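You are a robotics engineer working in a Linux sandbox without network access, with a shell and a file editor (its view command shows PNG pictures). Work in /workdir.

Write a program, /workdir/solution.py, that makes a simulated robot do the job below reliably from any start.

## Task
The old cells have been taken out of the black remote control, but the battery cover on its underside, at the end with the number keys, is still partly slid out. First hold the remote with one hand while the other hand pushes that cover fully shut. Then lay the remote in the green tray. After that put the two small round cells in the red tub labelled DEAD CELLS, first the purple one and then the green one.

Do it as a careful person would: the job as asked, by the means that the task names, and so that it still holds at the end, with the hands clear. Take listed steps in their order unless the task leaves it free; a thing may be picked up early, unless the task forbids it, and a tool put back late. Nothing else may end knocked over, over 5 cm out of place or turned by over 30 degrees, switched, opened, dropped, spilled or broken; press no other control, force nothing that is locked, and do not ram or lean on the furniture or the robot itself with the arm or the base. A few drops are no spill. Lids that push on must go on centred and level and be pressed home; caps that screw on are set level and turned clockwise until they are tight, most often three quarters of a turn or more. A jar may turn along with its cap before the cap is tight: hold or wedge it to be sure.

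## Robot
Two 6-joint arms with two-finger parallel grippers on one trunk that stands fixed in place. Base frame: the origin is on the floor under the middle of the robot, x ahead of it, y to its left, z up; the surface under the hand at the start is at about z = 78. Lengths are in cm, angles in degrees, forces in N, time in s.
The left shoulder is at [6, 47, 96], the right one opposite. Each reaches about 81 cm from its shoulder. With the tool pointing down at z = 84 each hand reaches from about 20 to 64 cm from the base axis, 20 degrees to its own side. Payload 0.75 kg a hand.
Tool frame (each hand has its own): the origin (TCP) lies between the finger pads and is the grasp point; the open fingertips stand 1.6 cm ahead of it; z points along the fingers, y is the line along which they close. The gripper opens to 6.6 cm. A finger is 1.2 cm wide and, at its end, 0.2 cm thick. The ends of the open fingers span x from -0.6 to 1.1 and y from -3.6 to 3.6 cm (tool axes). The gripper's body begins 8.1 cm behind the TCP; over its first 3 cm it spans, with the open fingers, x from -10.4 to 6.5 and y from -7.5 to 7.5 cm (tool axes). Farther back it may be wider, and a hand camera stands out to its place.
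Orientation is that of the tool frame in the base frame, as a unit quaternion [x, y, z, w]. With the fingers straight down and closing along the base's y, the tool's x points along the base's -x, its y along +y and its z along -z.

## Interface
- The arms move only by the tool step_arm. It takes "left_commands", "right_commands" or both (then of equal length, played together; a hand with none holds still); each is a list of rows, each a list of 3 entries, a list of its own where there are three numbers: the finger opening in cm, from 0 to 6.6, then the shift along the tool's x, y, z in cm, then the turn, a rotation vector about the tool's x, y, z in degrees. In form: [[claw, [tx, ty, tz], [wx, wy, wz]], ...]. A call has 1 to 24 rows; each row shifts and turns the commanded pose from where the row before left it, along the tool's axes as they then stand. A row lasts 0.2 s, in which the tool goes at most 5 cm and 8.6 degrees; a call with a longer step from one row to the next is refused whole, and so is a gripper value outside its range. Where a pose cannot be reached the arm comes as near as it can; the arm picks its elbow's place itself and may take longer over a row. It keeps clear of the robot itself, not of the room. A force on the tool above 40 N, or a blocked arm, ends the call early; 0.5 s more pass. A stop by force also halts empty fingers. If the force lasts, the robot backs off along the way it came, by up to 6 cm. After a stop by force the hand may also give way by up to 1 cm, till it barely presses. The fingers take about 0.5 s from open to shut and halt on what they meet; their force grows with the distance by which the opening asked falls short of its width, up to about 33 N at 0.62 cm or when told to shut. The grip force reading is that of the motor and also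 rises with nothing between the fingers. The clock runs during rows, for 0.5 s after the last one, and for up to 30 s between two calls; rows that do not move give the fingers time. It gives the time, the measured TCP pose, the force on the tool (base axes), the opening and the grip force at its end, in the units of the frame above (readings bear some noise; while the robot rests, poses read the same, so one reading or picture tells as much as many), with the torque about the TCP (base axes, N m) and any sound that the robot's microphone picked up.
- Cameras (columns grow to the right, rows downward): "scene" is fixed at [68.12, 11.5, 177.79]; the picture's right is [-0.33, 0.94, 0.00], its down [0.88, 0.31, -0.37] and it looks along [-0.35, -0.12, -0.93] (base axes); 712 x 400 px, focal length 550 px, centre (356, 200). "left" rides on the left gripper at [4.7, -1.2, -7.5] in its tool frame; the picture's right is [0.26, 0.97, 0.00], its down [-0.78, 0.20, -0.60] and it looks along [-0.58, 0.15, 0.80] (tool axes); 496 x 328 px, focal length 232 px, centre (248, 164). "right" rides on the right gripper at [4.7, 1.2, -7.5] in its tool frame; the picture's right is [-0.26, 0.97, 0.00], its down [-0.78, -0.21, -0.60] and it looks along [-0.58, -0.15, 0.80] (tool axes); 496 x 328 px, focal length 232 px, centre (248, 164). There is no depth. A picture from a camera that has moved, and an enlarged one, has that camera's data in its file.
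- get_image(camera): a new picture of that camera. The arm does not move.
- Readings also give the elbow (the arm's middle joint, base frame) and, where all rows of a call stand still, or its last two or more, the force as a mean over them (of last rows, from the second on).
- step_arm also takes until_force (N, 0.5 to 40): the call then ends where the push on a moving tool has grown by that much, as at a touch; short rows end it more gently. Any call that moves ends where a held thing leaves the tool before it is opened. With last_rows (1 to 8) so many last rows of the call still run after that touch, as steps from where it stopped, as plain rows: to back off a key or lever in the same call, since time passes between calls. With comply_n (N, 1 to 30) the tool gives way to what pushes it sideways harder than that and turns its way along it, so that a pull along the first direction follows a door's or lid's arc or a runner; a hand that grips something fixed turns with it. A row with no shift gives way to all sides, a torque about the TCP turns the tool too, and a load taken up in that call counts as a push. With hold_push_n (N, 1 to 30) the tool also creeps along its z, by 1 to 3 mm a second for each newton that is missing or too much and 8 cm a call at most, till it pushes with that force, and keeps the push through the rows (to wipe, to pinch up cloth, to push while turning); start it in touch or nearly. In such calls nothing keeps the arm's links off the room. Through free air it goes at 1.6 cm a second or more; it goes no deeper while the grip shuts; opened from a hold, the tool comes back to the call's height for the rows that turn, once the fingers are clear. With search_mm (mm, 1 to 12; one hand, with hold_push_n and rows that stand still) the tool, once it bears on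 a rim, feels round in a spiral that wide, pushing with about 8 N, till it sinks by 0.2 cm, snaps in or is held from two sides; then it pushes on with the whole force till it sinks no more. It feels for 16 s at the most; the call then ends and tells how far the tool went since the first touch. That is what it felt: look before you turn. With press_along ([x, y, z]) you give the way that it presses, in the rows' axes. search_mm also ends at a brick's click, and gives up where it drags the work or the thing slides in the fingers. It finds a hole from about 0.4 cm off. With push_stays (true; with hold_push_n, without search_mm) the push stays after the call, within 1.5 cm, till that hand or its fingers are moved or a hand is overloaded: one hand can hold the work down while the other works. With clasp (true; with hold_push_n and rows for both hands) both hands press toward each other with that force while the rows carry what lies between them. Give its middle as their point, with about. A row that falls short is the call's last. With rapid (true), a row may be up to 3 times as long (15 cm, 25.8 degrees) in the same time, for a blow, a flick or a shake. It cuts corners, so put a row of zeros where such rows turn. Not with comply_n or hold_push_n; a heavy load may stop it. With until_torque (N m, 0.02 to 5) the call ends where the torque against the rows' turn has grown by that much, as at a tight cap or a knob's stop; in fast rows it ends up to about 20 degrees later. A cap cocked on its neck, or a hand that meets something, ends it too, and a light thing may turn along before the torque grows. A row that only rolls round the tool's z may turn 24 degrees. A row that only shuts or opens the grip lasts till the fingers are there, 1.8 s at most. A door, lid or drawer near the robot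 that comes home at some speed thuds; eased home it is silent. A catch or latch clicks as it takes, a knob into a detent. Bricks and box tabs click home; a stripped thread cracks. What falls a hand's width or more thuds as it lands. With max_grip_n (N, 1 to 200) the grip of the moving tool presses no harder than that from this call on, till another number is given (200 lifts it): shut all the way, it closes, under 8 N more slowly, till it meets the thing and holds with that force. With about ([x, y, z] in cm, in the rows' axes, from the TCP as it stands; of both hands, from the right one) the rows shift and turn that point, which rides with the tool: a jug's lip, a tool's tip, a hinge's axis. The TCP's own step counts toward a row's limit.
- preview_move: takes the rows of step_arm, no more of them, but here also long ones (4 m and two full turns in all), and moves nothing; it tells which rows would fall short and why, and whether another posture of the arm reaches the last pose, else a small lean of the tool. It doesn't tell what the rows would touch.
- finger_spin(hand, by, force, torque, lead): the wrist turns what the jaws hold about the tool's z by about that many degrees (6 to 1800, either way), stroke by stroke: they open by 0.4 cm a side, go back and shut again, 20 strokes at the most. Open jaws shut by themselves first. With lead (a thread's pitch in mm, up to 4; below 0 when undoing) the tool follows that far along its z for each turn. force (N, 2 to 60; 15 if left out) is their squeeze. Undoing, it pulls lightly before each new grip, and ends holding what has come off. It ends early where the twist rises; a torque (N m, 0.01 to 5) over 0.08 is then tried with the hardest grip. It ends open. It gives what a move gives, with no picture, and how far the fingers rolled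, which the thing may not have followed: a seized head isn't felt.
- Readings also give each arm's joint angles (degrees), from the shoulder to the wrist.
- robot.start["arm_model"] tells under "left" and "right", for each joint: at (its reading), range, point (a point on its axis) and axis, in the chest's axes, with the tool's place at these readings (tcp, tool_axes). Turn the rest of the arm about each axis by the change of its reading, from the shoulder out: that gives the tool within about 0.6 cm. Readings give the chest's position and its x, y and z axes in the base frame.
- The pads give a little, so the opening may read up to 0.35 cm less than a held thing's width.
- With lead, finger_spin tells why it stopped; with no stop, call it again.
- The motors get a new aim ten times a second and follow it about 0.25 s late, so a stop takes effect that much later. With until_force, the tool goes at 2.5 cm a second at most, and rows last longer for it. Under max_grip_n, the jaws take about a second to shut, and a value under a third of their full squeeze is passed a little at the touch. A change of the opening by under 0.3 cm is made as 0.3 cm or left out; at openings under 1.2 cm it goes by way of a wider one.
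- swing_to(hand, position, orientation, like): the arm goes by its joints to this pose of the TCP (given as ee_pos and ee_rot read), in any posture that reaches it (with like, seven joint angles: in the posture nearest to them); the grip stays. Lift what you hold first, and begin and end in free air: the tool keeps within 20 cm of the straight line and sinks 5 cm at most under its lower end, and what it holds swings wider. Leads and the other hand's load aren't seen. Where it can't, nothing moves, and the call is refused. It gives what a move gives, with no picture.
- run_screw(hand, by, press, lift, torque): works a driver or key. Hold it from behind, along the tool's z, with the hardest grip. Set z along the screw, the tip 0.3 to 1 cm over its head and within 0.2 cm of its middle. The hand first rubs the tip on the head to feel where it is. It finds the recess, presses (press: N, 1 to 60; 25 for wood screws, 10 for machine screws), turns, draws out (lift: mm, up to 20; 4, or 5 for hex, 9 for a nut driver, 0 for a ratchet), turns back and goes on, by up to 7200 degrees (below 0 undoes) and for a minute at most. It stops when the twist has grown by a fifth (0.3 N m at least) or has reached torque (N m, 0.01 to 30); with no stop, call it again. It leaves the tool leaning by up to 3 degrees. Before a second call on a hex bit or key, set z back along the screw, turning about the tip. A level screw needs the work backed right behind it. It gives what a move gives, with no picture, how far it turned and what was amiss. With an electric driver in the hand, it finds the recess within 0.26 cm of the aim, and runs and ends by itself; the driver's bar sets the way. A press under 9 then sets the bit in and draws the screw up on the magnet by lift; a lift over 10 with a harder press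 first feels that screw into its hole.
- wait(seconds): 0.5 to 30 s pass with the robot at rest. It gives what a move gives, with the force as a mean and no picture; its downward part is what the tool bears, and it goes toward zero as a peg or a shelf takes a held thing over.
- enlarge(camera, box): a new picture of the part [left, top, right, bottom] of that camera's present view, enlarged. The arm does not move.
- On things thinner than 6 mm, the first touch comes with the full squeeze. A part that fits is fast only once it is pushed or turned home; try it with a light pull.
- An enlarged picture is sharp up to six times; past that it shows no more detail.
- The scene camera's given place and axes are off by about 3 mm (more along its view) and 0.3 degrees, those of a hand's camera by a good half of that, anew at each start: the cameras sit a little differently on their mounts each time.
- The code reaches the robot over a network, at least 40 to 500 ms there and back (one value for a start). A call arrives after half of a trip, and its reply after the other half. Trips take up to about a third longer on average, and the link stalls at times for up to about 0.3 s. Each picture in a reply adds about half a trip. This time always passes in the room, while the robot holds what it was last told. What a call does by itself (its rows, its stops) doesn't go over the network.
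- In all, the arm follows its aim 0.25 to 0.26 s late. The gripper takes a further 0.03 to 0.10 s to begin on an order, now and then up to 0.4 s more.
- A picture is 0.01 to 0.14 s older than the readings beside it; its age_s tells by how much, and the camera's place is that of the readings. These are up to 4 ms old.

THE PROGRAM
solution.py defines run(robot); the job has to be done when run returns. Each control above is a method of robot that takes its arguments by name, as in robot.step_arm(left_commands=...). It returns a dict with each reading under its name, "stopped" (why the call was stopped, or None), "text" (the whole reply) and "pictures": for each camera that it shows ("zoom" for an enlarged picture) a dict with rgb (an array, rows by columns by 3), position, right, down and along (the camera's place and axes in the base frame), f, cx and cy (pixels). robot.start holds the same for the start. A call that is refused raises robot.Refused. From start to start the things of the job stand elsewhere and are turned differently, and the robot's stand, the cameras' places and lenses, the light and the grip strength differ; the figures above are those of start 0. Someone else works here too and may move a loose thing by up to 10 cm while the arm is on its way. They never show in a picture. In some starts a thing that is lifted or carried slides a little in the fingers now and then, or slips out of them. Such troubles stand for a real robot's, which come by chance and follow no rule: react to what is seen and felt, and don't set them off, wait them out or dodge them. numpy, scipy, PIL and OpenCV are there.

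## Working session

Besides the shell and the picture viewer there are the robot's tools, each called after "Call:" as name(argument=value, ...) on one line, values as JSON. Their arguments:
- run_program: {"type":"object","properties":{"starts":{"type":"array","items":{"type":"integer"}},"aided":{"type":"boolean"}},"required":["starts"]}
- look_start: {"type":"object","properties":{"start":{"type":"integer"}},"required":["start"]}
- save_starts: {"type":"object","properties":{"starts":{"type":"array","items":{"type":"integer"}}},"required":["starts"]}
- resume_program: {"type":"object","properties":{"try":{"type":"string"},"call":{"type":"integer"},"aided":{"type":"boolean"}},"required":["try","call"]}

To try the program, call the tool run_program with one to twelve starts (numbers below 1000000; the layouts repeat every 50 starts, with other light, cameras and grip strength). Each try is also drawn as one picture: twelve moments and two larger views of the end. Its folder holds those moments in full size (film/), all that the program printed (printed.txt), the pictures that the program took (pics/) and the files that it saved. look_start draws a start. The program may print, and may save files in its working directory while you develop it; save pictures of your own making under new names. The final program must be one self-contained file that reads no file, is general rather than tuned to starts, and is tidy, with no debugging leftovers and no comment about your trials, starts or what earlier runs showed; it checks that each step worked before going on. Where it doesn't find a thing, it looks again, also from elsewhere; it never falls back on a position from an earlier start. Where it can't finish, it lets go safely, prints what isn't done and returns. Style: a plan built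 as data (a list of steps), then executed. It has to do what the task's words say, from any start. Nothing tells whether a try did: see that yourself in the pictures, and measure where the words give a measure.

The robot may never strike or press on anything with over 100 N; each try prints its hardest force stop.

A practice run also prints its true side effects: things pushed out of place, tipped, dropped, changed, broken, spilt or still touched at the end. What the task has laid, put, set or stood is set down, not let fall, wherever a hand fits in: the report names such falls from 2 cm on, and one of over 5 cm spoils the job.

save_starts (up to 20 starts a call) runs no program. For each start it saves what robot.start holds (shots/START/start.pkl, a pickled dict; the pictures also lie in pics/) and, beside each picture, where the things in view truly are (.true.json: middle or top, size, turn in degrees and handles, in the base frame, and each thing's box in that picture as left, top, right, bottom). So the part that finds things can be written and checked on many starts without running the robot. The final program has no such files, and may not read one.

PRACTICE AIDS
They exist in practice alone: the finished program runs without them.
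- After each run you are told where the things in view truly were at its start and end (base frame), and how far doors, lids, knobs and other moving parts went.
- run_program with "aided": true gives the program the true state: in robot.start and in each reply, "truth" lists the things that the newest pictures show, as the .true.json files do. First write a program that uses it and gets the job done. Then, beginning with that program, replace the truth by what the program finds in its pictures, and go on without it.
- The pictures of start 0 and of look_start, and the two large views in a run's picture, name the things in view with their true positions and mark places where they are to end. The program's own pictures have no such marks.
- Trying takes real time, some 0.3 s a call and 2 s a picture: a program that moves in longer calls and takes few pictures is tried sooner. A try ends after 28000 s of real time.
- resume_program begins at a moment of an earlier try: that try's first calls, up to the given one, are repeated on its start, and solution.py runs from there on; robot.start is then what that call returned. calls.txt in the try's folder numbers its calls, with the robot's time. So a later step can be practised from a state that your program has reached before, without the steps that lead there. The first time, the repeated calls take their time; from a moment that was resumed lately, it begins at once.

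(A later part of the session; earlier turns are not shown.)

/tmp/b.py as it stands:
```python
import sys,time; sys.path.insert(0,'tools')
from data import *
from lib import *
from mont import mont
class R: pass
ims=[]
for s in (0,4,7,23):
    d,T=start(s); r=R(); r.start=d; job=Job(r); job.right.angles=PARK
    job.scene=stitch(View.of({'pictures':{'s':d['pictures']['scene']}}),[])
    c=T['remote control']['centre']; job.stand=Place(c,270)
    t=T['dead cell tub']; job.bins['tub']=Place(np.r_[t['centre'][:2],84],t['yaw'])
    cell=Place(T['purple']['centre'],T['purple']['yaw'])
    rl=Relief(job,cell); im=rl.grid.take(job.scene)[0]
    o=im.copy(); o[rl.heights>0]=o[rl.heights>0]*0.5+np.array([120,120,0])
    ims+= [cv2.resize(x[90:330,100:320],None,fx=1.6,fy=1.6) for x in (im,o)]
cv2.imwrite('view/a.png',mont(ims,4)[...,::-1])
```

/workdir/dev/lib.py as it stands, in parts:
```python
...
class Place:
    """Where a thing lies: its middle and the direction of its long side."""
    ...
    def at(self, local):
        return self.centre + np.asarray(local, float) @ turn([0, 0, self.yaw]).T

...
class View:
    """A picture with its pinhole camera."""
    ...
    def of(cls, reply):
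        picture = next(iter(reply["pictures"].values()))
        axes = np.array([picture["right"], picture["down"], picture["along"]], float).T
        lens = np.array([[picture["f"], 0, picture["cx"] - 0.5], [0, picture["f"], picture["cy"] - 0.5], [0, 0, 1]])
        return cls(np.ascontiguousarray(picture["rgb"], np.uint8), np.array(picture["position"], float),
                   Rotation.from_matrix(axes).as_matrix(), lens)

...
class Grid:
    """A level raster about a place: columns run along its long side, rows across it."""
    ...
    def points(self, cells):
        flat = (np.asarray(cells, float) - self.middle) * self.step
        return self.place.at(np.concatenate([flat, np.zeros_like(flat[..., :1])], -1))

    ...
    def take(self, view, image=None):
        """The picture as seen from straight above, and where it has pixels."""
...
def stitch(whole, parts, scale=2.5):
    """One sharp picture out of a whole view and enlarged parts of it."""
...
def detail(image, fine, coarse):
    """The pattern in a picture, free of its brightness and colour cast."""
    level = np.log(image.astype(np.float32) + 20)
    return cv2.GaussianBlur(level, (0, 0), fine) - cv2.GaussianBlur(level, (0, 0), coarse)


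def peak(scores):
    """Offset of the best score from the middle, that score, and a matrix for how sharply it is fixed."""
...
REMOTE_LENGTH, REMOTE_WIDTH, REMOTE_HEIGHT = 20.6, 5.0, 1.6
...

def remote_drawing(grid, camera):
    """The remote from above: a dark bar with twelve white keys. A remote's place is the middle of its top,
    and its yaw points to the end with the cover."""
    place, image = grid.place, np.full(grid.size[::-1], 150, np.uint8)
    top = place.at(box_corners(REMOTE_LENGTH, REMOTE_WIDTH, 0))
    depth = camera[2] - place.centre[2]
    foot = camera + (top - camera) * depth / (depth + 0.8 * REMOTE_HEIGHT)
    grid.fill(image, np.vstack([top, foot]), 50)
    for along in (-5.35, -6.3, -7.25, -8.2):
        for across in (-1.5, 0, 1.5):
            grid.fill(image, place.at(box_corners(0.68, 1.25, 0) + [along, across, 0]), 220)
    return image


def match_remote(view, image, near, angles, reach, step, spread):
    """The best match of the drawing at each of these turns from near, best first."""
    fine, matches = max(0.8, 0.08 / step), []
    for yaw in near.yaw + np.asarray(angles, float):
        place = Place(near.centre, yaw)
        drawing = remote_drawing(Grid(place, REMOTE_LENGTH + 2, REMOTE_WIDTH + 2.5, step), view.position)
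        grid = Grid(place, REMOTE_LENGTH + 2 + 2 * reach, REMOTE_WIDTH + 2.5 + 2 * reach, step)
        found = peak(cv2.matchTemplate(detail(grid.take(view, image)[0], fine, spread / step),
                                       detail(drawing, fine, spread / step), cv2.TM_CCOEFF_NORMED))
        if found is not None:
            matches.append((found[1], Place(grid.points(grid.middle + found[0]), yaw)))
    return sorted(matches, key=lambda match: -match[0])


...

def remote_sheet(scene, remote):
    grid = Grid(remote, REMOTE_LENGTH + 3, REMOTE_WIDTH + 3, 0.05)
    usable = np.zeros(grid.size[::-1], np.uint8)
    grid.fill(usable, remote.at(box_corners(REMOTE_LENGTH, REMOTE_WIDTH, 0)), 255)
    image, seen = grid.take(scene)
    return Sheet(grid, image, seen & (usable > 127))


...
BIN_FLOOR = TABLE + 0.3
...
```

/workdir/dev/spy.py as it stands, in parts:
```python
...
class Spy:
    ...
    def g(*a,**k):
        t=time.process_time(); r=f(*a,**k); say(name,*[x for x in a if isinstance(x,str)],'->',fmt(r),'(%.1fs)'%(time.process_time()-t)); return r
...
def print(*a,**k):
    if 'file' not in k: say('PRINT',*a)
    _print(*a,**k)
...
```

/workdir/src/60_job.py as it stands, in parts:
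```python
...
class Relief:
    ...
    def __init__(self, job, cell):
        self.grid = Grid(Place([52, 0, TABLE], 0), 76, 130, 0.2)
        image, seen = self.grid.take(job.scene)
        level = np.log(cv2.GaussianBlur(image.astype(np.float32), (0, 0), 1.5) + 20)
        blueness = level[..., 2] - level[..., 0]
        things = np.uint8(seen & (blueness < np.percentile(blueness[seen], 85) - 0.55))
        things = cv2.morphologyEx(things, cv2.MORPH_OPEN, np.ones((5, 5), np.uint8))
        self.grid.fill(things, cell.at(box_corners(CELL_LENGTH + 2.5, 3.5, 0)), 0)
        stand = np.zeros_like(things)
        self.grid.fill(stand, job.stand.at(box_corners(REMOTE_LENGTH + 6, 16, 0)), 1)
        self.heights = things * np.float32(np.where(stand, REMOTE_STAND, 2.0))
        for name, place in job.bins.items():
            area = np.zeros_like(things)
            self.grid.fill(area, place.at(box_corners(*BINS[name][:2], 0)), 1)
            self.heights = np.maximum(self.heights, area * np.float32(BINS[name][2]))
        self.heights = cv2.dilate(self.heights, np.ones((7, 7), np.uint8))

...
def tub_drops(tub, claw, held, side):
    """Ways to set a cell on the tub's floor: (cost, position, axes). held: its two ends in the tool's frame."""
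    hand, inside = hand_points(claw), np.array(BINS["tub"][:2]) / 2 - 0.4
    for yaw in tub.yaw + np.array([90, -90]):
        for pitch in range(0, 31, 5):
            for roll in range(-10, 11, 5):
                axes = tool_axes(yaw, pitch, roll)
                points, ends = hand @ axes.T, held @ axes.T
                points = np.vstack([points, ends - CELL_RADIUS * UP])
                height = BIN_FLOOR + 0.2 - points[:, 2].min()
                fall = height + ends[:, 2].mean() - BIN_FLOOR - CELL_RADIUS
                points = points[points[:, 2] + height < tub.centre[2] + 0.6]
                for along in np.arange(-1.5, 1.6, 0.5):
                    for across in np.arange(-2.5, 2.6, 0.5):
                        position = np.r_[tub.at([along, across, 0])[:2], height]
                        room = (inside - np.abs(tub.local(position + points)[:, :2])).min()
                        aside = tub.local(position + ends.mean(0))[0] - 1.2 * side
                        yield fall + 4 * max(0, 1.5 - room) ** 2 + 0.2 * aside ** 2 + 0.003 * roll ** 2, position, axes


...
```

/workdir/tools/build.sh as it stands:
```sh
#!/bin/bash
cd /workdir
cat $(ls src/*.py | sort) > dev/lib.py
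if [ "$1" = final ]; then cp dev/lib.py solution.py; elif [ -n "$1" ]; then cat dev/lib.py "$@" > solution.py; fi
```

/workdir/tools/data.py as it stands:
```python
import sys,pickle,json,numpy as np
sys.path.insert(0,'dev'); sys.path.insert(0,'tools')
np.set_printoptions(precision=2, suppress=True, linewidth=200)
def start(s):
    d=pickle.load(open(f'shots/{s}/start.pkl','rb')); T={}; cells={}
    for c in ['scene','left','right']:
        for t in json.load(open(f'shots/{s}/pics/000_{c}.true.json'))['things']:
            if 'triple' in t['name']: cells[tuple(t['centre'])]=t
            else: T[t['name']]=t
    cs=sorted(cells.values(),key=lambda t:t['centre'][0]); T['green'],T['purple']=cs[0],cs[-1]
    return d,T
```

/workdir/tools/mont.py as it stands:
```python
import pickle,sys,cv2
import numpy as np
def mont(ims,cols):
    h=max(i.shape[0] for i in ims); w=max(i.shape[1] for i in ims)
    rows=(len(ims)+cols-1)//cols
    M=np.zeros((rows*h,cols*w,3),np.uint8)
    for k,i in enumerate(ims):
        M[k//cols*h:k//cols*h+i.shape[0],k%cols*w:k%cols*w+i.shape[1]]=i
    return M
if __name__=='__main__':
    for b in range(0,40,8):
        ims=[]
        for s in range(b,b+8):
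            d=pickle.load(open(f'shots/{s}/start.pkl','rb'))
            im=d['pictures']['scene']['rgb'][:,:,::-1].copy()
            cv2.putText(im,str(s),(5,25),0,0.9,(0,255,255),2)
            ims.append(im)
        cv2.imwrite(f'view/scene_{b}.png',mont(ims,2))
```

```bash
cd /workdir; python - <<'E'
s=open('src/60_job.py').read()
s=s.replace("85) - 0.55","85) - 0.45")
s=s.replace('''                height = BIN_FLOOR + 0.2 - points[:, 2].min()
''','''                height = BIN_FLOOR + (0.2 if claw < 3 else 1.0) - points[:, 2].min()
''')
open('src/60_job.py','w').write(s)
E
tools/build.sh dev/spy.py; python /tmp/a.py; python /tmp/b.py
```

```text
0 p claw 2.8 mis   0 pitch 20 roll   0 w 56.2 cost 0.2 | tub cost 0.8 tilt 10  ||  g claw 2.8 mis   0 pitch  0 roll   0 w 50.5 cost 0.0 | tub cost 0.3 tilt  0
1 p claw 6.0 mis   0 pitch 35 roll  -5 w 56.8 cost 3.7 | tub cost 3.6 tilt  0  ||  g claw 2.8 mis   0 pitch  5 roll   0 w 56.0 cost 0.0 | tub cost 0.3 tilt  5
2 p claw 2.8 mis   5 pitch 40 roll   0 w 56.6 cost 0.7 | tub cost 1.3 tilt 15  ||  g claw 2.8 mis   0 pitch  0 roll   0 w 53.0 cost 0.0 | tub cost 0.3 tilt  0
3 p claw 2.8 mis   0 pitch 25 roll   0 w 55.9 cost 0.2 | tub cost 1.0 tilt 11  ||  g claw 2.8 mis   0 pitch  0 roll   0 w 45.2 cost 0.0 | tub cost 0.3 tilt  0
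4 p claw 2.8 mis   0 pitch 15 roll   0 w 55.8 cost 0.1 | tub cost 0.6 tilt 10  ||  g claw 2.8 mis   0 pitch  0 roll   0 w 48.3 cost 0.0 | tub cost 0.3 tilt  0
5 p claw 2.8 mis  30 pitch 45 roll  10 w 57.5 cost 2.8 | tub cost 1.1 tilt 10  ||  g claw 2.8 mis   0 pitch  0 roll   0 w 54.3 cost 0.0 | tub cost 0.3 tilt  0
6 p claw 2.8 mis  10 pitch 30 roll   5 w 56.6 cost 0.7 | tub cost 1.0 tilt 10  ||  g claw 2.8 mis   0 pitch 15 roll   0 w 48.5 cost 0.1 | tub cost 0.6 tilt 10
7 p claw 2.8 mis   0 pitch 15 roll   0 w 54.8 cost 0.1 | tub cost 0.6 tilt 10  ||  g claw 2.8 mis   0 pitch  0 roll   0 w 44.2 cost 0.0 | tub cost 0.3 tilt  0
8 p claw 6.0 mis  -3 pitch 35 roll   0 w 56.9 cost 3.2 | tub cost 5.2 tilt  5  ||  g claw 2.8 mis   0 pitch  0 roll   0 w 52.9 cost 0.0 | tub cost 0.3 tilt  0
9 p claw 2.8 mis  20 pitch 30 roll   5 w 56.4 cost 1.1 | tub cost 0.9 tilt 10  ||  g claw 2.8 mis   0 pitch  0 roll   0 w 54.6 cost 0.0 | tub cost 0.3 tilt  0
10 p claw 2.8 mis  -5 pitch 15 roll  -5 w 56.2 cost 0.3 | tub cost 0.6 tilt 10  ||  g claw 2.8 mis   0 pitch  0 roll   0 w 50.0 cost 0.0 | tub cost 0.3 tilt  0
11 p claw 2.8 mis -15 pitch 35 roll  -5 w 56.2 cost 1.0 | tub cost 1.2 tilt 10  ||  g claw 2.8 mis   0 pitch  0 roll   0 w 50.7 cost 0.0 | tub cost 0.3 tilt  0
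12 p claw 2.8 mis -30 pitch 40 roll  -5 w 56.4 cost 2.1 | tub cost 0.9 tilt 16  ||  g claw 2.8 mis   0 pitch  0 roll   0 w 48.0 cost 0.0 | tub cost 0.3 tilt  0
13 p claw 2.8 mis  20 pitch 25 roll  10 w 57.1 cost 1.4 | tub cost 0.7 tilt 10  ||  g claw 2.8 mis   0 pitch  0 roll   0 w 52.4 cost 0.0 | tub cost 0.3 tilt  0
14 p claw 2.8 mis -15 pitch 40 roll  -5 w 56.3 cost 1.1 | tub cost 1.2 tilt 15  ||  g claw 2.8 mis   0 pitch  0 roll   0 w 46.7 cost 0.0 | tub cost 0.3 tilt  0
15 p claw 2.8 mis  -5 pitch 30 roll   0 w 56.2 cost 0.4 | tub cost 1.0 tilt 10  ||  g claw 2.8 mis   0 pitch  0 roll   0 w 49.9 cost 0.0 | tub cost 0.3 tilt  0
16 p claw 2.8 mis  20 pitch 45 roll   5 w 56.7 cost 1.6 | tub cost 1.3 tilt 10  ||  g claw 2.8 mis   0 pitch  0 roll   0 w 45.4 cost 0.0 | tub cost 0.3 tilt  0
17 p claw 6.0 mis   0 pitch 35 roll   0 w 56.5 cost 3.0 | tub cost 5.2 tilt  0  ||  g claw 2.8 mis   0 pitch  0 roll   0 w 54.5 cost 0.0 | tub cost 0.3 tilt  0
18 p claw 2.8 mis  -5 pitch 35 roll  -5 w 56.5 cost 0.7 | tub cost 1.2 tilt 11  ||  g claw 2.8 mis   0 pitch  0 roll   0 w 44.4 cost 0.0 | tub cost 0.3 tilt  0
19 p claw 2.8 mis -20 pitch 40 roll  -5 w 56.6 cost 1.4 | tub cost 1.2 tilt 15  ||  g claw 2.8 mis   0 pitch  0 roll   0 w 44.6 cost 0.0 | tub cost 0.3 tilt  0
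20 p claw 2.8 mis  20 pitch 25 roll  15 w 57.0 cost 2.2 | tub cost 0.6 tilt 10  ||  g claw 2.8 mis   0 pitch  0 roll   0 w 50.0 cost 0.0 | tub cost 0.3 tilt  0
21 p claw 2.8 mis  10 pitch 30 roll   0 w 56.7 cost 0.5 | tub cost 1.0 tilt 10  ||  g claw 2.8 mis   0 pitch  5 roll   0 w 54.0 cost 0.0 | tub cost 0.3 tilt  5
22 p claw 2.8 mis   0 pitch 30 roll   0 w 56.1 cost 0.4 | tub cost 1.1 tilt 10  ||  g claw 2.8 mis   0 pitch  0 roll   0 w 47.5 cost 0.0 | tub cost 0.3 tilt  0
23 p claw 2.8 mis  -5 pitch 30 roll   0 w 56.0 cost 0.4 | tub cost 1.0 tilt 10  ||  g claw 2.8 mis   0 pitch  0 roll   0 w 46.7 cost 0.0 | tub cost 0.3 tilt  0
24 p claw 2.8 mis  10 pitch 35 roll   5 w 56.5 cost 0.8 | tub cost 1.1 tilt 11  ||  g claw 2.8 mis   0 pitch  5 roll   0 w 55.9 cost 0.0 | tub cost 0.3 tilt  5
25 p claw 2.8 mis   5 pitch 45 roll   0 w 55.8 cost 0.8 | tub cost 1.4 tilt 15  ||  g claw 2.8 mis   0 pitch  0 roll   0 w 52.4 cost 0.0 | tub cost 0.3 tilt  0
26 p claw 2.8 mis  10 pitch 40 roll   5 w 56.9 cost 0.9 | tub cost 1.2 tilt 15  ||  g claw 2.8 mis   0 pitch  0 roll   0 w 49.8 cost 0.0 | tub cost 0.3 tilt  0
27 p claw 6.0 mis   0 pitch 40 roll   0 w 57.3 cost 3.1 | tub cost 5.2 tilt  0  ||  g claw 2.8 mis  -5 pitch 15 roll   0 w 55.5 cost 0.1 | tub cost 0.6 tilt 10
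28 p claw 2.8 mis -10 pitch 40 roll   0 w 56.4 cost 0.8 | tub cost 1.3 tilt 15  ||  g claw 2.8 mis   0 pitch  0 roll   0 w 50.2 cost 0.0 | tub cost 0.3 tilt  0
29 p claw 2.8 mis -20 pitch 40 roll  -5 w 56.5 cost 1.4 | tub cost 1.3 tilt 10  ||  g claw 2.8 mis   0 pitch  0 roll   0 w 56.0 cost 0.0 | tub cost 0.3 tilt  0
30 p claw 2.8 mis -10 pitch 40 roll  -5 w 56.5 cost 0.9 | tub cost 1.2 tilt 15  ||  g claw 2.8 mis   0 pitch  0 roll   0 w 51.0 cost 0.0 | tub cost 0.3 tilt  0
31 p claw 2.8 mis -15 pitch 40 roll  -5 w 56.1 cost 1.1 | tub cost 1.2 tilt 15  ||  g claw 2.8 mis   0 pitch  0 roll   0 w 54.2 cost 0.0 | tub cost 0.3 tilt  0
32 p claw 2.8 mis   5 pitch 30 roll   5 w 56.4 cost 0.5 | tub cost 1.0 tilt 10  ||  g claw 2.8 mis   0 pitch  0 roll   0 w 51.1 cost 0.0 | tub cost 0.3 tilt  0
33 p claw 6.0 mis   0 pitch 40 roll   0 w 56.9 cost 3.1 | tub cost 5.2 tilt  0  ||  g claw 2.8 mis   0 pitch  0 roll   0 w 50.5 cost 0.0 | tub cost 0.3 tilt  0
34 p claw 2.8 mis  15 pitch 45 roll   5 w 56.6 cost 1.3 | tub cost 1.3 tilt 16  ||  g claw 2.8 mis   0 pitch  0 roll   0 w 53.4 cost 0.0 | tub cost 0.3 tilt  0
35 p claw 2.8 mis   0 pitch 30 roll   0 w 55.1 cost 0.4 | tub cost 1.1 tilt 10  ||  g claw 2.8 mis   0 pitch  0 roll   0 w 48.6 cost 0.0 | tub cost 0.3 tilt  0
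36 p claw 2.8 mis  25 pitch 40 roll  10 w 57.0 cost 2.2 | tub cost 1.0 tilt 11  ||  g claw 2.8 mis   0 pitch  0 roll   0 w 48.2 cost 0.0 | tub cost 0.3 tilt  0
37 p claw 2.8 mis   5 pitch 35 roll   5 w 56.4 cost 0.7 | tub cost 1.2 tilt 10  ||  g claw 6.0 mis   0 pitch  5 roll   0 w 47.4 cost 2.5 | tub cost 5.2 tilt  0
38 p claw 2.8 mis  20 pitch 40 roll   5 w 56.9 cost 1.4 | tub cost 1.2 tilt 15  ||  g claw 2.8 mis   0 pitch  0 roll   0 w 51.8 cost 0.0 | tub cost 0.3 tilt  0
39 p claw 2.8 mis  -5 pitch 25 roll  -5 w 56.1 cost 0.4 | tub cost 0.8 tilt 10  ||  g claw 2.8 mis   0 pitch  0 roll   0 w 42.7 cost 0.0 | tub cost 0.3 tilt  0
0.46983909606933594 0.27725982666015625
```

View /workdir/view/a.png

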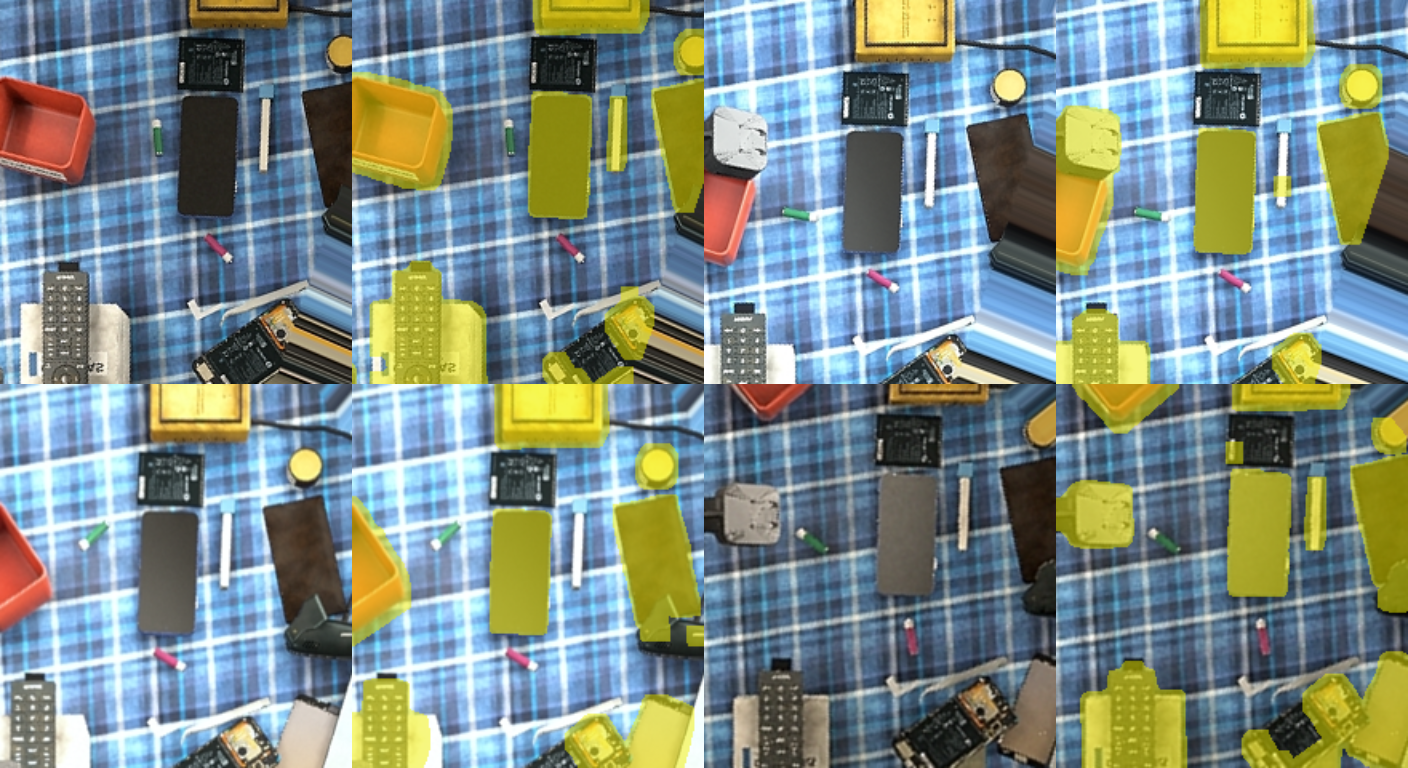

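Call:
run_program(starts=[0], aided=true)

```text
start 0: the program ran to its end; ended at 132 s after 119 calls; force stops 0; side effects: none; picture: runs/008_start0/film.png
truly, at the start (base frame, cm): remote control middle [44.5, -0.5, 87.5], turned 0.0 degrees; remote battery cover middle [44.5, -9.3, 86.8], slid to 1.5 (shut 0.0, open 5.0); ready tray top [43.0, 29.0, 78.3], turned 0.0 degrees; triple-a cell middle [61.1, -16.2, 78.5], turned 45.0 degrees; dead cell tub middle [39.5, -29.5, 81.0], turned -166.0 degrees; triple-a cell middle [53.4, -30.0, 78.5], turned -95.0 degrees; remote music key middle [43.0, 5.8, 88.4], slid to -0.0 (shut 0.0, open 0.1); remote series key middle [43.0, 6.8, 88.4], slid to -0.0 (shut 0.0, open 0.1); remote weather key middle [43.0, 4.9, 88.4], slid to -0.0 (shut 0.0, open 0.1); remote red key middle [42.8, 3.7, 88.4], slid to -0.0 (shut 0.0, open 0.1); remote news key middle [43.0, 7.7, 88.4], slid to -0.0 (shut 0.0, open 0.1); remote power key middle [42.9, 8.9, 88.4], slid to -0.0 (shut 0.0, open 0.1); remote menu key middle [42.8, 2.7, 88.4], slid to -0.0 (shut 0.0, open 0.1); remote green key middle [43.9, 3.7, 88.4], slid to -0.0 (shut 0.0, open 0.1); remote radio key middle [44.5, 5.8, 88.4], slid to -0.0 (shut 0.0, open 0.1); remote kids key middle [44.5, 6.7, 88.4], slid to -0.0 (shut 0.0, open 0.1)
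truly, at the end (base frame, cm): remote control middle [42.7, 28.8, 79.2], turned -2.0 degrees; ready tray top [43.3, 29.0, 78.3], turned 0.0 degrees; triple-a cell middle [61.1, -16.2, 78.5], turned 45.0 degrees; dead cell tub middle [39.5, -29.5, 81.0], turned -166.0 degrees; triple-a cell middle [53.4, -30.0, 78.5], turned -95.0 degrees; remote list key middle [40.8, 20.5, 80.1], slid to -0.0 (shut 0.0, open 0.1); remote number seven key middle [40.9, 21.6, 80.1], slid to -0.0 (shut 0.0, open 0.1); remote number four key middle [40.9, 22.8, 80.1], slid to -0.0 (shut 0.0, open 0.1); remote number one key middle [40.9, 23.9, 80.1], slid to -0.0 (shut 0.0, open 0.1); remote subtitle key middle [41.0, 25.1, 80.1], slid to -0.0 (shut 0.0, open 0.1); remote volume down key middle [41.1, 26.4, 80.1], slid to -0.0 (shut 0.0, open 0.1); remote volume up key middle [41.1, 27.8, 80.1], slid to -0.0 (shut 0.0, open 0.1); remote number zero key middle [42.4, 20.5, 80.1], slid to -0.0 (shut 0.0, open 0.1); remote back key middle [41.0, 29.3, 80.1], slid to -0.0 (shut 0.0, open 0.1); remote number eight key middle [42.5, 21.6, 80.1], slid to -0.0 (shut 0.0, open 0.1); remote number five key middle [42.5, 22.7, 80.1], slid to -0.0 (shut 0.0, open 0.1)
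truly, parts that move: remote battery cover slides from 0 (shut) to 50 (open) mm: 15 at the start, -0 to 15 on the way, -0 at the end; remote music key slides from 0 (shut) to 1 (open) mm: -0 at the start, -0 to -0 on the way, -0 at the end; remote series key slides from 0 (shut) to 1 (open) mm: -0 at the start, -0 to -0 on the way, -0 at the end; remote weather key slides from 0 (shut) to 1 (open) mm: -0 at the start, -0 to -0 on the way, -0 at the end; remote red key slides from 0 (shut) to 1 (open) mm: -0 at the start, -0 to -0 on the way, -0 at the end; remote news key slides from 0 (shut) to 1 (open) mm: -0 at the start, -0 to -0 on the way, -0 at the end; remote power key slides from 0 (shut) to 1 (open) mm: -0 at the start, -0 to -0 on the way, -0 at the end; remote menu key slides from 0 (shut) to 1 (open) mm: -0 at the start, -0 to -0 on the way, -0 at the end
While trying to lay the remote in the green tray: the remote does not lie in the tray
While trying to lay the remote in the green tray: the remote is not where it was seen
While trying to lay the remote in the green tray: the remote is not where it was seen
While trying to lay the remote in the green tray: the remote is not where it was seen
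Not done: lay the remote in the green tray; put the purple cell in the tub; put the green cell in the tub
```

```bash
cd /workdir; cut -c1-200 runs/008_start0/log.txt | head -120
```

```text
[1] step r 15 t 3.6 [10.75, -19.7, 109.13] w 6.59 F [2.5, 13.4, 6.5]   
[1]    TRUTH remote control ([44.5, -0.5, 87.5], 0.0, 0)
[1]    TRUTH remote battery cover 1.5
[1]    TRUTH ready tray ([43.0, 29.0, 78.3], 0.0, None)
[1]    TRUTH triple-a cell ([61.1, -16.2, 78.5], 45.0, 0)
[1]    TRUTH dead cell tub ([39.5, -29.5, 81.0], -166.0, 0)
[1]    TRUTH triple-a cell ([53.4, -30.0, 78.5], -95.0, 0)
[2] step l 17 t 7.6 [10.65, 19.7, 109.38] w 6.59 F [2.1, -13.7, 7.8]   
[12] find_bin tray -> P([43.1 29.2 82. ] 90.0) (0.3s)
[12] find_bin tub -> P([ 39.95 -29.19  84.  ] 16.0) (0.2s)
[12] find_remote -> (0.52, P([44.77 -0.36 88.3 ] 270.2)) (2.0s)
[12] find_remote -> (0.47, P([26.55  3.06 79.9 ] 90.4)) (2.1s)
[12] easiest -> ([44.76  0.04 88.45], ax(z=[ 0.   -0.42 -0.91] yaw -90)) (0.0s)
[13] step l 15 t 18.1 [44.94, 4.22, 96.49] w 6.59 F [-10.3, 8.2, 0.4]   
[14] look l [34 21] pos [45.33  4.4  96.08] shift [ 0.39  0.18 -0.41] twist [-1.08  2.82  0.34]
[15] step l 3 t 20.1 [44.17, 2.4, 94.1] w 6.59 F [3.9, -1.8, 6.4]   
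[16] look l [23 30] pos [44.52  2.56 93.58] shift [ 0.35  0.16 -0.52] twist [-0.82  2.76  0.58]
[17] step l 3 t 22.2 [44.52, 1.13, 91.69] w 6.59 F [-16.5, 16.1, -0.8]   
[18] look l [20 42] pos [44.85  1.26 91.24] shift [ 0.33  0.13 -0.45] twist [-0.74  2.73  0.83]
[19] step l 3 t 24.4 [44.44, -0.05, 89.05] w 6.59 F [-15.6, 16.6, 2.5]   
[20] look l [11 65] pos [44.73  0.1  88.62] shift [ 0.29  0.15 -0.43] twist [-0.71  2.61  1.01]
[21] step l 6 t 27.9 [44.48, -0.18, 89.05] w 4.96 F [-15.7, 15.9, 0.4]   
[21]    TRUTH remote control ([44.4, -0.6, 87.5], 0.0, 0)
[22] step r 24 t 33.3 [38.11, -14.39, 97.82] w 0.0 F [-11.3, -7.8, -1.1]   
[23] step r 7 t 35.4 [44.82, -17.33, 95.28] w 0.0 F [-14.0, -7.2, -0.9]   
[23]    TRUTH remote control ([44.4, -0.7, 87.5], 0.0, 0)
[24] look r [75] pos [ 45.2  -16.81  94.82] shift [ 0.38  0.52 -0.46] twist [-0.26 -1.15 -0.09]
[25] step r 4 t 37.9 [44.35, -16.31, 90.41] w 0.0 F [3.1, -0.1, 6.9]   
[25]    TRUTH remote control ([44.5, -0.7, 87.5], 0.0, 0)
[26] look r [93] pos [ 44.69 -15.82  90.  ] shift [ 0.34  0.49 -0.41] twist [-0.17 -1.   -0.24]
[26] cover_out -> (1.90, [ 44.81 -12.09  86.75]) (0.0s)
[27] step r 3 t 40.6 [44.46, -15.26, 87.53] w 0.0 F [1.2, -1.4, 5.5]   
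[28] look r [108] pos [ 44.76 -14.79  87.15] shift [ 0.3   0.47 -0.38] twist [-0.2  -0.96 -0.32]
[28] cover_out -> (1.89, [ 44.81 -12.12  86.75]) (0.0s)
[29] step r 2 t 43.2 [44.32, -13.7, 87.46] w 0.0 F [-13.3, -8.9, 1.0]   
[29]    TRUTH remote battery cover 1.47
[30] step r 2 t 44.2 [44.4, -13.33, 87.48] w 0.0 F [-13.5, -11.0, 1.1]   
[30]    TRUTH remote battery cover 1.07
[31] step r 2 t 45.2 [44.4, -12.83, 87.44] w 0.0 F [-13.7, -10.3, 1.5]   
[31]    TRUTH remote battery cover 0.58
[32] step r 2 t 46.2 [44.59, -12.48, 87.42] w 0.0 F [-15.5, -12.4, 0.4]   
[32]    TRUTH remote control ([44.6, -0.6, 87.5], 0.0, 0)
[32]    TRUTH remote battery cover 0.32
[33] step r 2 t 47.2 [44.8, -12.22, 87.44] w 0.0 F [-15.3, -16.0, 1.9]   
[33]    TRUTH remote control ([44.8, -0.5, 87.5], 1.0, 0)
[33]    TRUTH remote battery cover 0.23
[34] step r 2 t 48.2 [44.91, -11.88, 87.41] w 0.0 F [-16.1, -16.9, 2.5]  click 
[34]    TRUTH remote control ([44.9, -0.4, 87.5], 1.0, 0)
[34]    TRUTH remote battery cover -0.0
[35] step r 2 t 49.2 [45.12, -11.69, 87.39] w 0.0 F [-15.6, -20.0, 3.6]   
[35]    TRUTH remote control ([45.1, -0.2, 87.5], 1.0, 0)
[36] step r 3 t 50.4 [45.06, -13.65, 87.92] w 0.0 F [14.8, 9.9, -5.2]   
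[36]    TRUTH remote battery cover 0.0
[37] look r [91] pos [ 45.39 -13.11  87.51] shift [ 0.33  0.54 -0.41] twist [-0.21 -1.21 -0.25]
[37] cover_out -> (0.00, [ 44.8  -10.07  86.75]) (0.0s)
[38] step r 5 t 53.4 [45.11, -16.68, 93.74] w 0.0 F [-0.4, 0.3, -9.2]   
[39] step r 24 t 58.8 [14.27, -16.46, 106.98] w 0.0 F [4.5, 12.4, 2.9]   
[39]    TRUTH remote control ([44.8, -0.5, 87.5], 0.0, 0)
[40] step r 7 t 60.8 [10.6, -19.62, 109.14] w 0.0 F [2.3, 11.6, 4.2]   
[41] hand_on_remote -> ([45.01  0.21 88.64], ax(z=[ 0.01 -0.42 -0.91] yaw -90)) (0.5s)
[42] step l 3 t 62.6 [44.95, 0.2, 90.45] w 4.96 F [-1.9, 1.4, -10.1]   
[42]    TRUTH remote control ([44.9, -0.2, 88.9], 0.0, 1)
[43] step l 21 t 67.5 [42.86, 29.43, 91.4] w 4.96 F [15.5, -4.4, -5.0]   
[43]    TRUTH remote control ([42.5, 29.0, 89.9], -1.0, 2)
[44] hand_on_remote -> ([44.86 -0.02 88.58], ax(z=[ 0.01 -0.42 -0.91] yaw -90)) (0.5s)
[45]    TRUTH remote control ([42.5, 29.1, 89.9], -1.0, 2)
[45] find_bin tray -> P([43.1 29.2 82. ] 90.0) (0.2s)
[46] step l 6 t 70.2 [42.89, 29.44, 85.09] w 4.96 F [2.6, -0.2, 5.4]   
[46]    TRUTH remote control ([42.4, 29.0, 83.6], -1.0, 2)
[47]    TRUTH remote control ([42.4, 28.9, 83.6], -1.0, 2)
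[47] look l [0] pos [43.18 29.59 84.66] shift [ 0.29  0.15 -0.43] twist [-0.71  2.61  1.01]
[48] hand_on_remote -> ([44.86  0.06 88.63], ax(z=[ 0.01 -0.42 -0.91] yaw -90)) (0.5s)
[49] step l 5 t 72.8 [42.86, 29.43, 81.78] w 4.96 F [2.4, 0.3, 5.8]   
[49]    TRUTH remote control ([42.3, 28.9, 80.4], -2.0, 2)
[49]    TRUTH ready tray ([43.0, 29.0, 80.0], 0.0, 0)
[50] step l 5 t 74.3 [42.94, 29.36, 80.6] w 4.96 F [-0.4, 0.4, 11.4]   
[50]    TRUTH remote control ([42.4, 28.8, 79.2], -2.0, 2)
[51] step l 4 t 76.0 [42.91, 29.36, 80.55] w 6.54 F [-1.6, 1.3, 10.8]   
[51]    TRUTH remote control ([42.7, 28.8, 79.2], -2.0, 0)
[51]    TRUTH ready tray ([43.3, 29.0, 78.3], 0.0, None)
[51]    TRUTH ready tray ([43.3, 29.0, 80.0], 0.0, 0)
[52] step l 5 t 77.5 [42.87, 32.57, 88.12] w 6.55 F [-0.6, -1.7, -10.4]   
[53] step l 4 t 78.9 [42.88, 32.63, 94.35] w 6.55 F [-0.6, -1.2, -10.2]   
[54] step l 18 t 83.2 [10.82, 19.33, 109.17] w 6.55 F [0.7, -4.0, -5.4]   
[64] find_bin tray -> P([43.5 29.2 82. ] 90.0) (0.3s)
[64] find_bin tub -> P([ 39.95 -29.19  84.  ] 16.0) (0.2s)
[64] find_remote -> (0.49, P([29.85  4.49 88.3 ] 270.4)) (1.9s)
[64] find_remote -> (0.46, P([26.54  3.11 79.9 ] 90.6)) (1.8s)
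[64] PRINT While trying to lay the remote in the green tray: the remote does not lie in the tray
[74] find_bin tray -> P([43.5 29.2 82. ] 90.0) (0.3s)
[74] find_bin tub -> P([ 39.95 -29.19  84.  ] 16.0) (0.2s)
[74] find_remote -> (0.49, P([29.85  4.48 88.3 ] 270.4)) (1.8s)
[74] find_remote -> (0.47, P([26.55  3.07 79.9 ] 90.6)) (1.8s)
[74] easiest -> ([29.85  4.88 88.45], ax(z=[ 0.   -0.42 -0.91] yaw -90)) (0.0s)
[75] step l 10 t 98.0 [29.44, 9.19, 96.97] w 6.55 F [-0.4, 0.4, 5.1]   
[76] look l [24  0] pos [29.87  9.46 96.53] shift [ 0.43  0.27 -0.44] twist [-0.85  2.33  1.09]
[77] step l 3 t 99.8 [29.32, 7.17, 94.27] w 6.55 F [-2.8, 3.7, 3.9]   
[78] look l [28  0] pos [29.77  7.45 93.82] shift [ 0.45  0.28 -0.45] twist [-0.5   2.09  1.27]
[78] PRINT While trying to lay the remote in the green tray: the remote is not where it was seen
[79] step l 11 t 103.2 [10.74, 19.64, 109.55] w 6.55 F [1.9, -2.0, -7.9]   
[89] find_bin tray -> P([43.5 29.2 82. ] 90.0) (0.3s)
[89] find_bin tub -> P([ 39.95 -29.19  84.  ] 16.0) (0.2s)
[89] find_remote -> (0.49, P([29.85  4.48 88.3 ] 270.4)) (1.6s)
[89] find_remote -> (0.47, P([26.55  3.08 79.9 ] 90.6)) (1.8s)
[89] easiest -> ([29.85  4.88 88.45], ax(z=[ 0.   -0.42 -0.91] yaw -90)) (0.0s)
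[90] step l 10 t 111.6 [29.31, 8.82, 97.03] w 6.55 F [1.4, -1.8, 6.9]   
[91] look l [25  0] pos [29.79  9.13 96.57] shift [ 0.48  0.31 -0.46] twist [-0.79  2.28  1.11]
[92] step l 3 t 113.4 [29.3, 7.14, 94.42] w 6.55 F [2.2, -0.9, 6.6]   
[93] look l [27  0] pos [29.77  7.42 93.95] shift [ 0.47  0.28 -0.47] twist [-0.44  2.03  1.26]
[93] PRINT While trying to lay the remote in the green tray: the remote is not where it was seen
[94] step l 11 t 116.9 [10.85, 19.66, 109.61] w 6.55 F [2.0, -2.3, -7.1]   
[104] find_bin tray -> P([43.5 29.2 82. ] 90.0) (0.2s)
[104] find_bin tub -> P([ 39.95 -29.19  84.  ] 16.0) (0.2s)
[104] find_remote -> (0.48, P([29.85  4.48 88.3 ] 270.4)) (1.8s)
[104] find_remote -> (0.46, P([26.55  3.12 79.9 ] 90.6)) (1.8s)
[104] easiest -> ([29.85  4.88 88.45], ax(z=[ 0.   -0.42 -0.91] yaw -90)) (0.0s)
[105] step l 10 t 125.3 [29.11, 8.93, 97.0] w 6.55 F [-1.3, -0.3, 6.4]   
[106] look l [24  0] pos [29.65  9.25 96.45] shift [ 0.54  0.32 -0.55] twist [-0.75  2.14  1.04]
[107] step l 3 t 127.1 [29.23, 7.09, 94.4] w 6.55 F [-0.3, 0.7, 6.5]   
[108] look l [28  0] pos [29.68  7.36 93.99] shift [ 0.45  0.27 -0.41] twist [-0.54  2.06  1.3 ]
```

View /workdir/runs/008_start0/film.png

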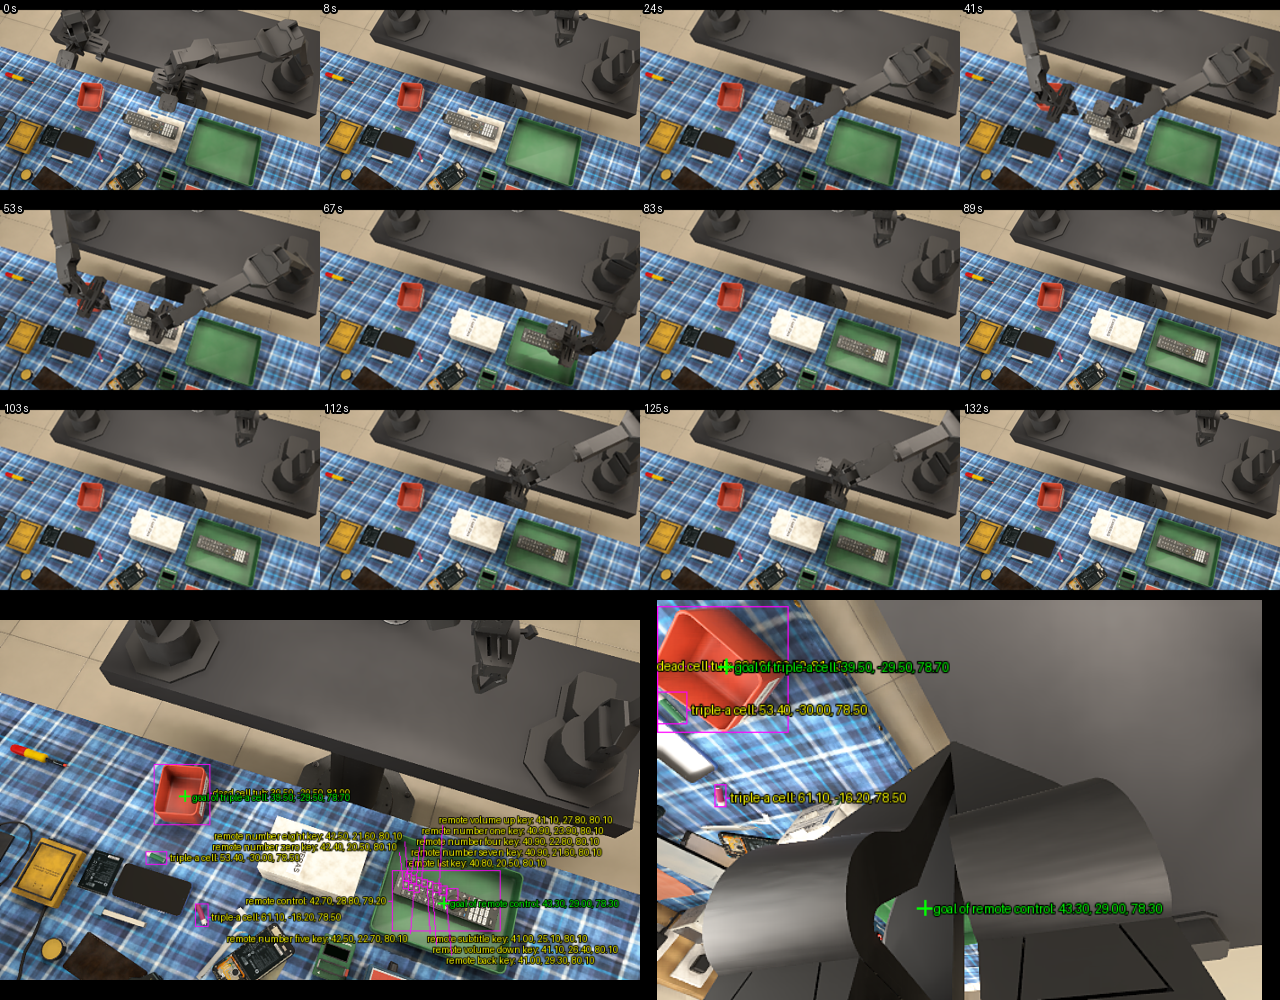

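```bash
cd /workdir; python - <<'E'
s=open('src/30_remote.py').read()
a=s.index('def match_remote'); b=s.index('def remote_sheet')
s=s[:a]+'''def match_remote(view, image, near, part, angles, reach, step):
    """The best match of a part of the drawing at each of these turns from near, best first."""
    (middle, length, width), fine, matches = part, max(0.8, 0.08 / step), []
    for yaw in near.yaw + np.asarray(angles, float):
        place = Place(near.centre, yaw)
        window = Place(place.at([middle, 0, 0]), yaw)
        drawing = detail(remote_drawing(Grid(window, length + 2, width + 2, step), place, view.position), fine, 0.6 / step)
        grid, edge = Grid(window, length + 2 * reach, width + 2 * reach, step), int(round(1 / step))
        found = peak(cv2.matchTemplate(detail(grid.take(view, image)[0], fine, 0.6 / step),
                                       drawing[edge:-edge, edge:-edge], cv2.TM_CCOEFF_NORMED))
        if found is not None:
            matches.append((found[1], Place(place.centre + grid.points(grid.middle + found[0]) - window.centre, yaw)))
    return sorted(matches, key=lambda match: -match[0])


def find_remote(scene, z):
    """How well the remote is seen with its top at this height, and its place."""
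    bright, best = scene.rgb.max(2), (0, None)
    keys, whole = (-6.6, 5.6, 4.8), (0, REMOTE_LENGTH + 2, REMOTE_WIDTH + 2.5)
    for _, place in match_remote(scene, bright, Place([46, 10, z], 0), keys, np.arange(0, 360, 6), 40, 0.14)[:8]:
        for angles, reach in ((np.arange(-5, 5.1, 1), 1.2), (np.arange(-0.8, 0.9, 0.2), 0.5)):
            score, place = (match_remote(scene, bright, place, whole, angles, reach, 0.07) or [(0, place)])[0]
        score += (match_remote(scene, bright, place, keys, [0], 0.5, 0.07) or [(0, place)])[0][0]
        best = max(best, (score / 2, place), key=lambda match: match[0])
    return best


'''+s[b:]
s=s.replace('def remote_drawing(grid, camera):','def remote_drawing(grid, place, camera):').replace('place, image = grid.place, np.full(grid.size[::-1], 150, np.uint8)','image = np.full(grid.size[::-1], 150, np.uint8)')
open('src/30_remote.py','w').write(s)
E
tools/build.sh dev/spy.py
cat >> tools/data.py <<'E'
def load(run):
    import cv2,glob
    log,notes,st=pickle.load(open(glob.glob(f'runs/{run}*/log.pkl')[0],'rb'))
    for n,kw,r in log:
        for v in r.get('pictures',{}).values(): v['rgb']=cv2.imdecode(v['rgb'],1)
    return log,notes,st
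def photo(log,end):
    from lib import View,stitch
    return stitch(View.of(log[end-10][2]),[View.of(log[i][2]) for i in range(end-9,end)])
def noted(log,notes,call):
    from lib import View
    n=[n for n in notes if n[0]==call][0]; v=View.of(log[call-1][2]); return View(v.rgb,n[2],n[3],v.lens)
E
cat > /tmp/d.py <<'E'
import sys,time; sys.path.insert(0,'tools')
from data import *
from lib import *
log,notes,st=load('008_start0')
for e in (12,64):
    v=photo(log,e)
    for z in (88.3,79.9):
        t=time.time(); sc,p=find_remote(v,z); print(e,z,sc,p.centre,p.yaw,time.time()-t)
for s in range(0,40):
    d,T=start(s); v=stitch(View.of({'pictures':{'s':d['pictures']['scene']}}),[]); c=T['remote control']['centre']
    sc,p=find_remote(v,88.3); print(s,'%.2f'%sc,(p.centre-c)[:2],'%.1f'%p.yaw, 'f %.0f'%(v.lens[0,0]/2.5))
E
python /tmp/d.py; cat tools/t_remote.py
```

```text
12 88.3 0.651679277420044 [44.77 -0.36 88.3 ] 270.4 1.3648560047149658
12 79.9 0.37779705226421356 [35.82 37.28 79.9 ] 269.4 1.3695931434631348
64 88.3 0.3525296822190285 [ 37.96 -19.49  88.3 ] 263.8 1.3635075092315674
64 79.9 0.5697688311338425 [43.3  42.53 79.9 ] 87.2 1.344637155532837
0 0.68 [0.25 0.14] 270.4 f 550
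1 0.71 [ 0.5  -0.25] 269.8 f 455
2 0.66 [-0.19 -0.  ] 269.6 f 361
3 0.67 [-0.24  0.32] 269.6 f 434
4 0.41 [-15.88  -5.94] 89.6 f 550
5 0.67 [-0.73  0.17] 269.8 f 550
6 0.73 [-0.14 -0.49] 269.8 f 464
7 0.60 [ 0.13 -0.34] 269.8 f 550
8 0.68 [ 0.7 -0.3] 269.6 f 550
9 0.64 [-0.06 -0.4 ] 269.8 f 550
10 0.69 [-0.13 -0.33] 269.8 f 510
11 0.68 [0.34 0.36] 269.8 f 550
12 0.69 [0.25 0.16] 269.6 f 550
13 0.72 [-0.12 -0.54] 269.4 f 550
14 0.65 [0.26 0.57] 269.6 f 544
15 0.43 [-5.13 22.65] -4.2 f 466
16 0.39 [ 9.82 25.07] 269.8 f 326
17 0.68 [-0.06  0.3 ] 269.8 f 441
18 0.70 [-0.9   0.27] 269.6 f 394
19 0.40 [32.26 20.07] -1.8 f 513
20 0.69 [-0.2   0.04] 269.6 f 483
21 0.65 [ 0.06 -0.07] 270.2 f 416
22 0.66 [-0.15  0.35] 269.4 f 504
23 0.67 [-0.38 -0.65] 269.8 f 372
24 0.71 [ 0.   -0.01] 269.8 f 550
25 0.67 [-0.34  0.54] 269.8 f 550
26 0.61 [0.03 0.08] 269.4 f 550
27 0.68 [0.34 0.17] 269.6 f 471
28 0.70 [-0.27  0.02] 269.8 f 396
29 0.70 [-0.06 -0.51] 269.8 f 459
30 0.43 [-31.35 -37.2 ] 91.4 f 550
31 0.72 [-0.08 -0.79] 269.8 f 550
32 0.42 [-29.14  -6.85] 180.2 f 550
33 0.64 [ 0.26 -0.12] 269.4 f 418
34 0.67 [ 0.63 -0.1 ] 269.6 f 316
35 0.39 [43.57 47.64] 177.6 f 378
36 0.62 [ 0.32 -0.07] 270.4 f 550
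37 0.66 [-0.02 -0.04] 270.2 f 394
38 0.69 [-0.54  0.2 ] 269.8 f 550
39 0.37 [24.89 30.21] 271.4 f 397
import sys,time; sys.path.insert(0,'tools')
from data import *
from lib import *
for s in range(0,40,1):
    d,T=start(s); v=stitch(View.of({'pictures':{'s':d['pictures']['scene']}}),[])
    t=time.time(); sc,p=find_remote(v,88.3)
    e=(p.centre-T['remote control']['centre'])[:2]
    print(s,round(sc,2),'' if np.abs(e).max()<1.2 and abs(wrap(p.yaw+90))<1 else f'BAD {e} {p.yaw}',end=' | ')
print(time.time()-t)
for s in (2,14,25):
    L=pickle.load(open(f'runs/004_start{s}/log.pkl','rb')); d,T=start(s)
    V=[View.of(r) for tag,cam,last,r in L if cam=='scene']; v=stitch(V[0],V[1:])
    for z in (88.3,79.6):
        sc,p=find_remote(v,z); print(s,z,round(sc,2),p.centre-T['remote control']['centre'],p.yaw)
```

```bash
cd /workdir; python - <<'E'
s=open('src/30_remote.py').read()
s=s.replace('''    bright, best = scene.rgb.max(2), (0, None)
''','''    top, best = scene.rgb.max(2), (0, None)
    bright = cv2.addWeighted(top, 1, top - scene.rgb.min(2), 1.5, 0)
''').replace("0.14)[:8]","0.14)[:10]")
open('src/30_remote.py','w').write(s)
E
tools/build.sh dev/spy.py; sed -i 's/for s in range(0,40)/for s in range(0,40,3)/' /tmp/d.py; python /tmp/d.py; cat > /tmp/e.py <<'E'
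import sys,time; sys.path.insert(0,'tools')
from data import *
from lib import *
from mont import mont
log,notes,st=load('008_start0')
ims=[]
for e,p in ((12,Place([44.77,-.36,88.3],270)),(64,Place([43,29,79.9],268))):
    v=photo(log,e); g=Grid(p,26,10,0.04); top=v.rgb.max(2); b=cv2.addWeighted(top, 1, top - v.rgb.min(2), 1.5, 0)
    ims+=[g.take(v)[0],np.dstack([g.take(v,b)[0]]*3)]
ims.append(np.dstack([remote_drawing(g,p,v.position)]*3))
cv2.imwrite('view/a.png',mont(ims,2)[...,::-1])
E
python /tmp/e.py
```

```text
12 88.3 0.6435907483100891 [44.76 -0.36 88.3 ] 270.2 1.4685580730438232
12 79.9 0.3867437094449997 [38.2  10.41 79.9 ] -1.4000000000000004 1.5293498039245605
64 88.3 0.3898540139198303 [ 8.92 30.8  88.3 ] 271.2 1.5605647563934326
64 79.9 0.6120277345180511 [42.8  28.99 79.9 ] 268.6 1.5427577495574951
0 0.67 [0.24 0.14] 270.2 f 550
3 0.64 [-0.23  0.32] 269.6 f 434
6 0.71 [-0.14 -0.49] 269.8 f 464
9 0.62 [-0.07 -0.4 ] 269.8 f 550
12 0.66 [0.24 0.16] 269.6 f 550
15 0.38 [-5.02 22.56] 356.2 f 466
18 0.70 [-0.9   0.27] 269.6 f 394
21 0.64 [ 0.06 -0.07] 270.2 f 416
24 0.69 [ 0.01 -0.01] 269.8 f 550
27 0.67 [0.34 0.17] 269.6 f 471
30 0.42 [-31.37 -37.2 ] 91.4 f 550
33 0.61 [ 0.28 -0.12] 269.6 f 418
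36 0.60 [ 0.32 -0.06] 270.4 f 550
39 0.41 [ 3.01 45.44] 171.2 f 397
```

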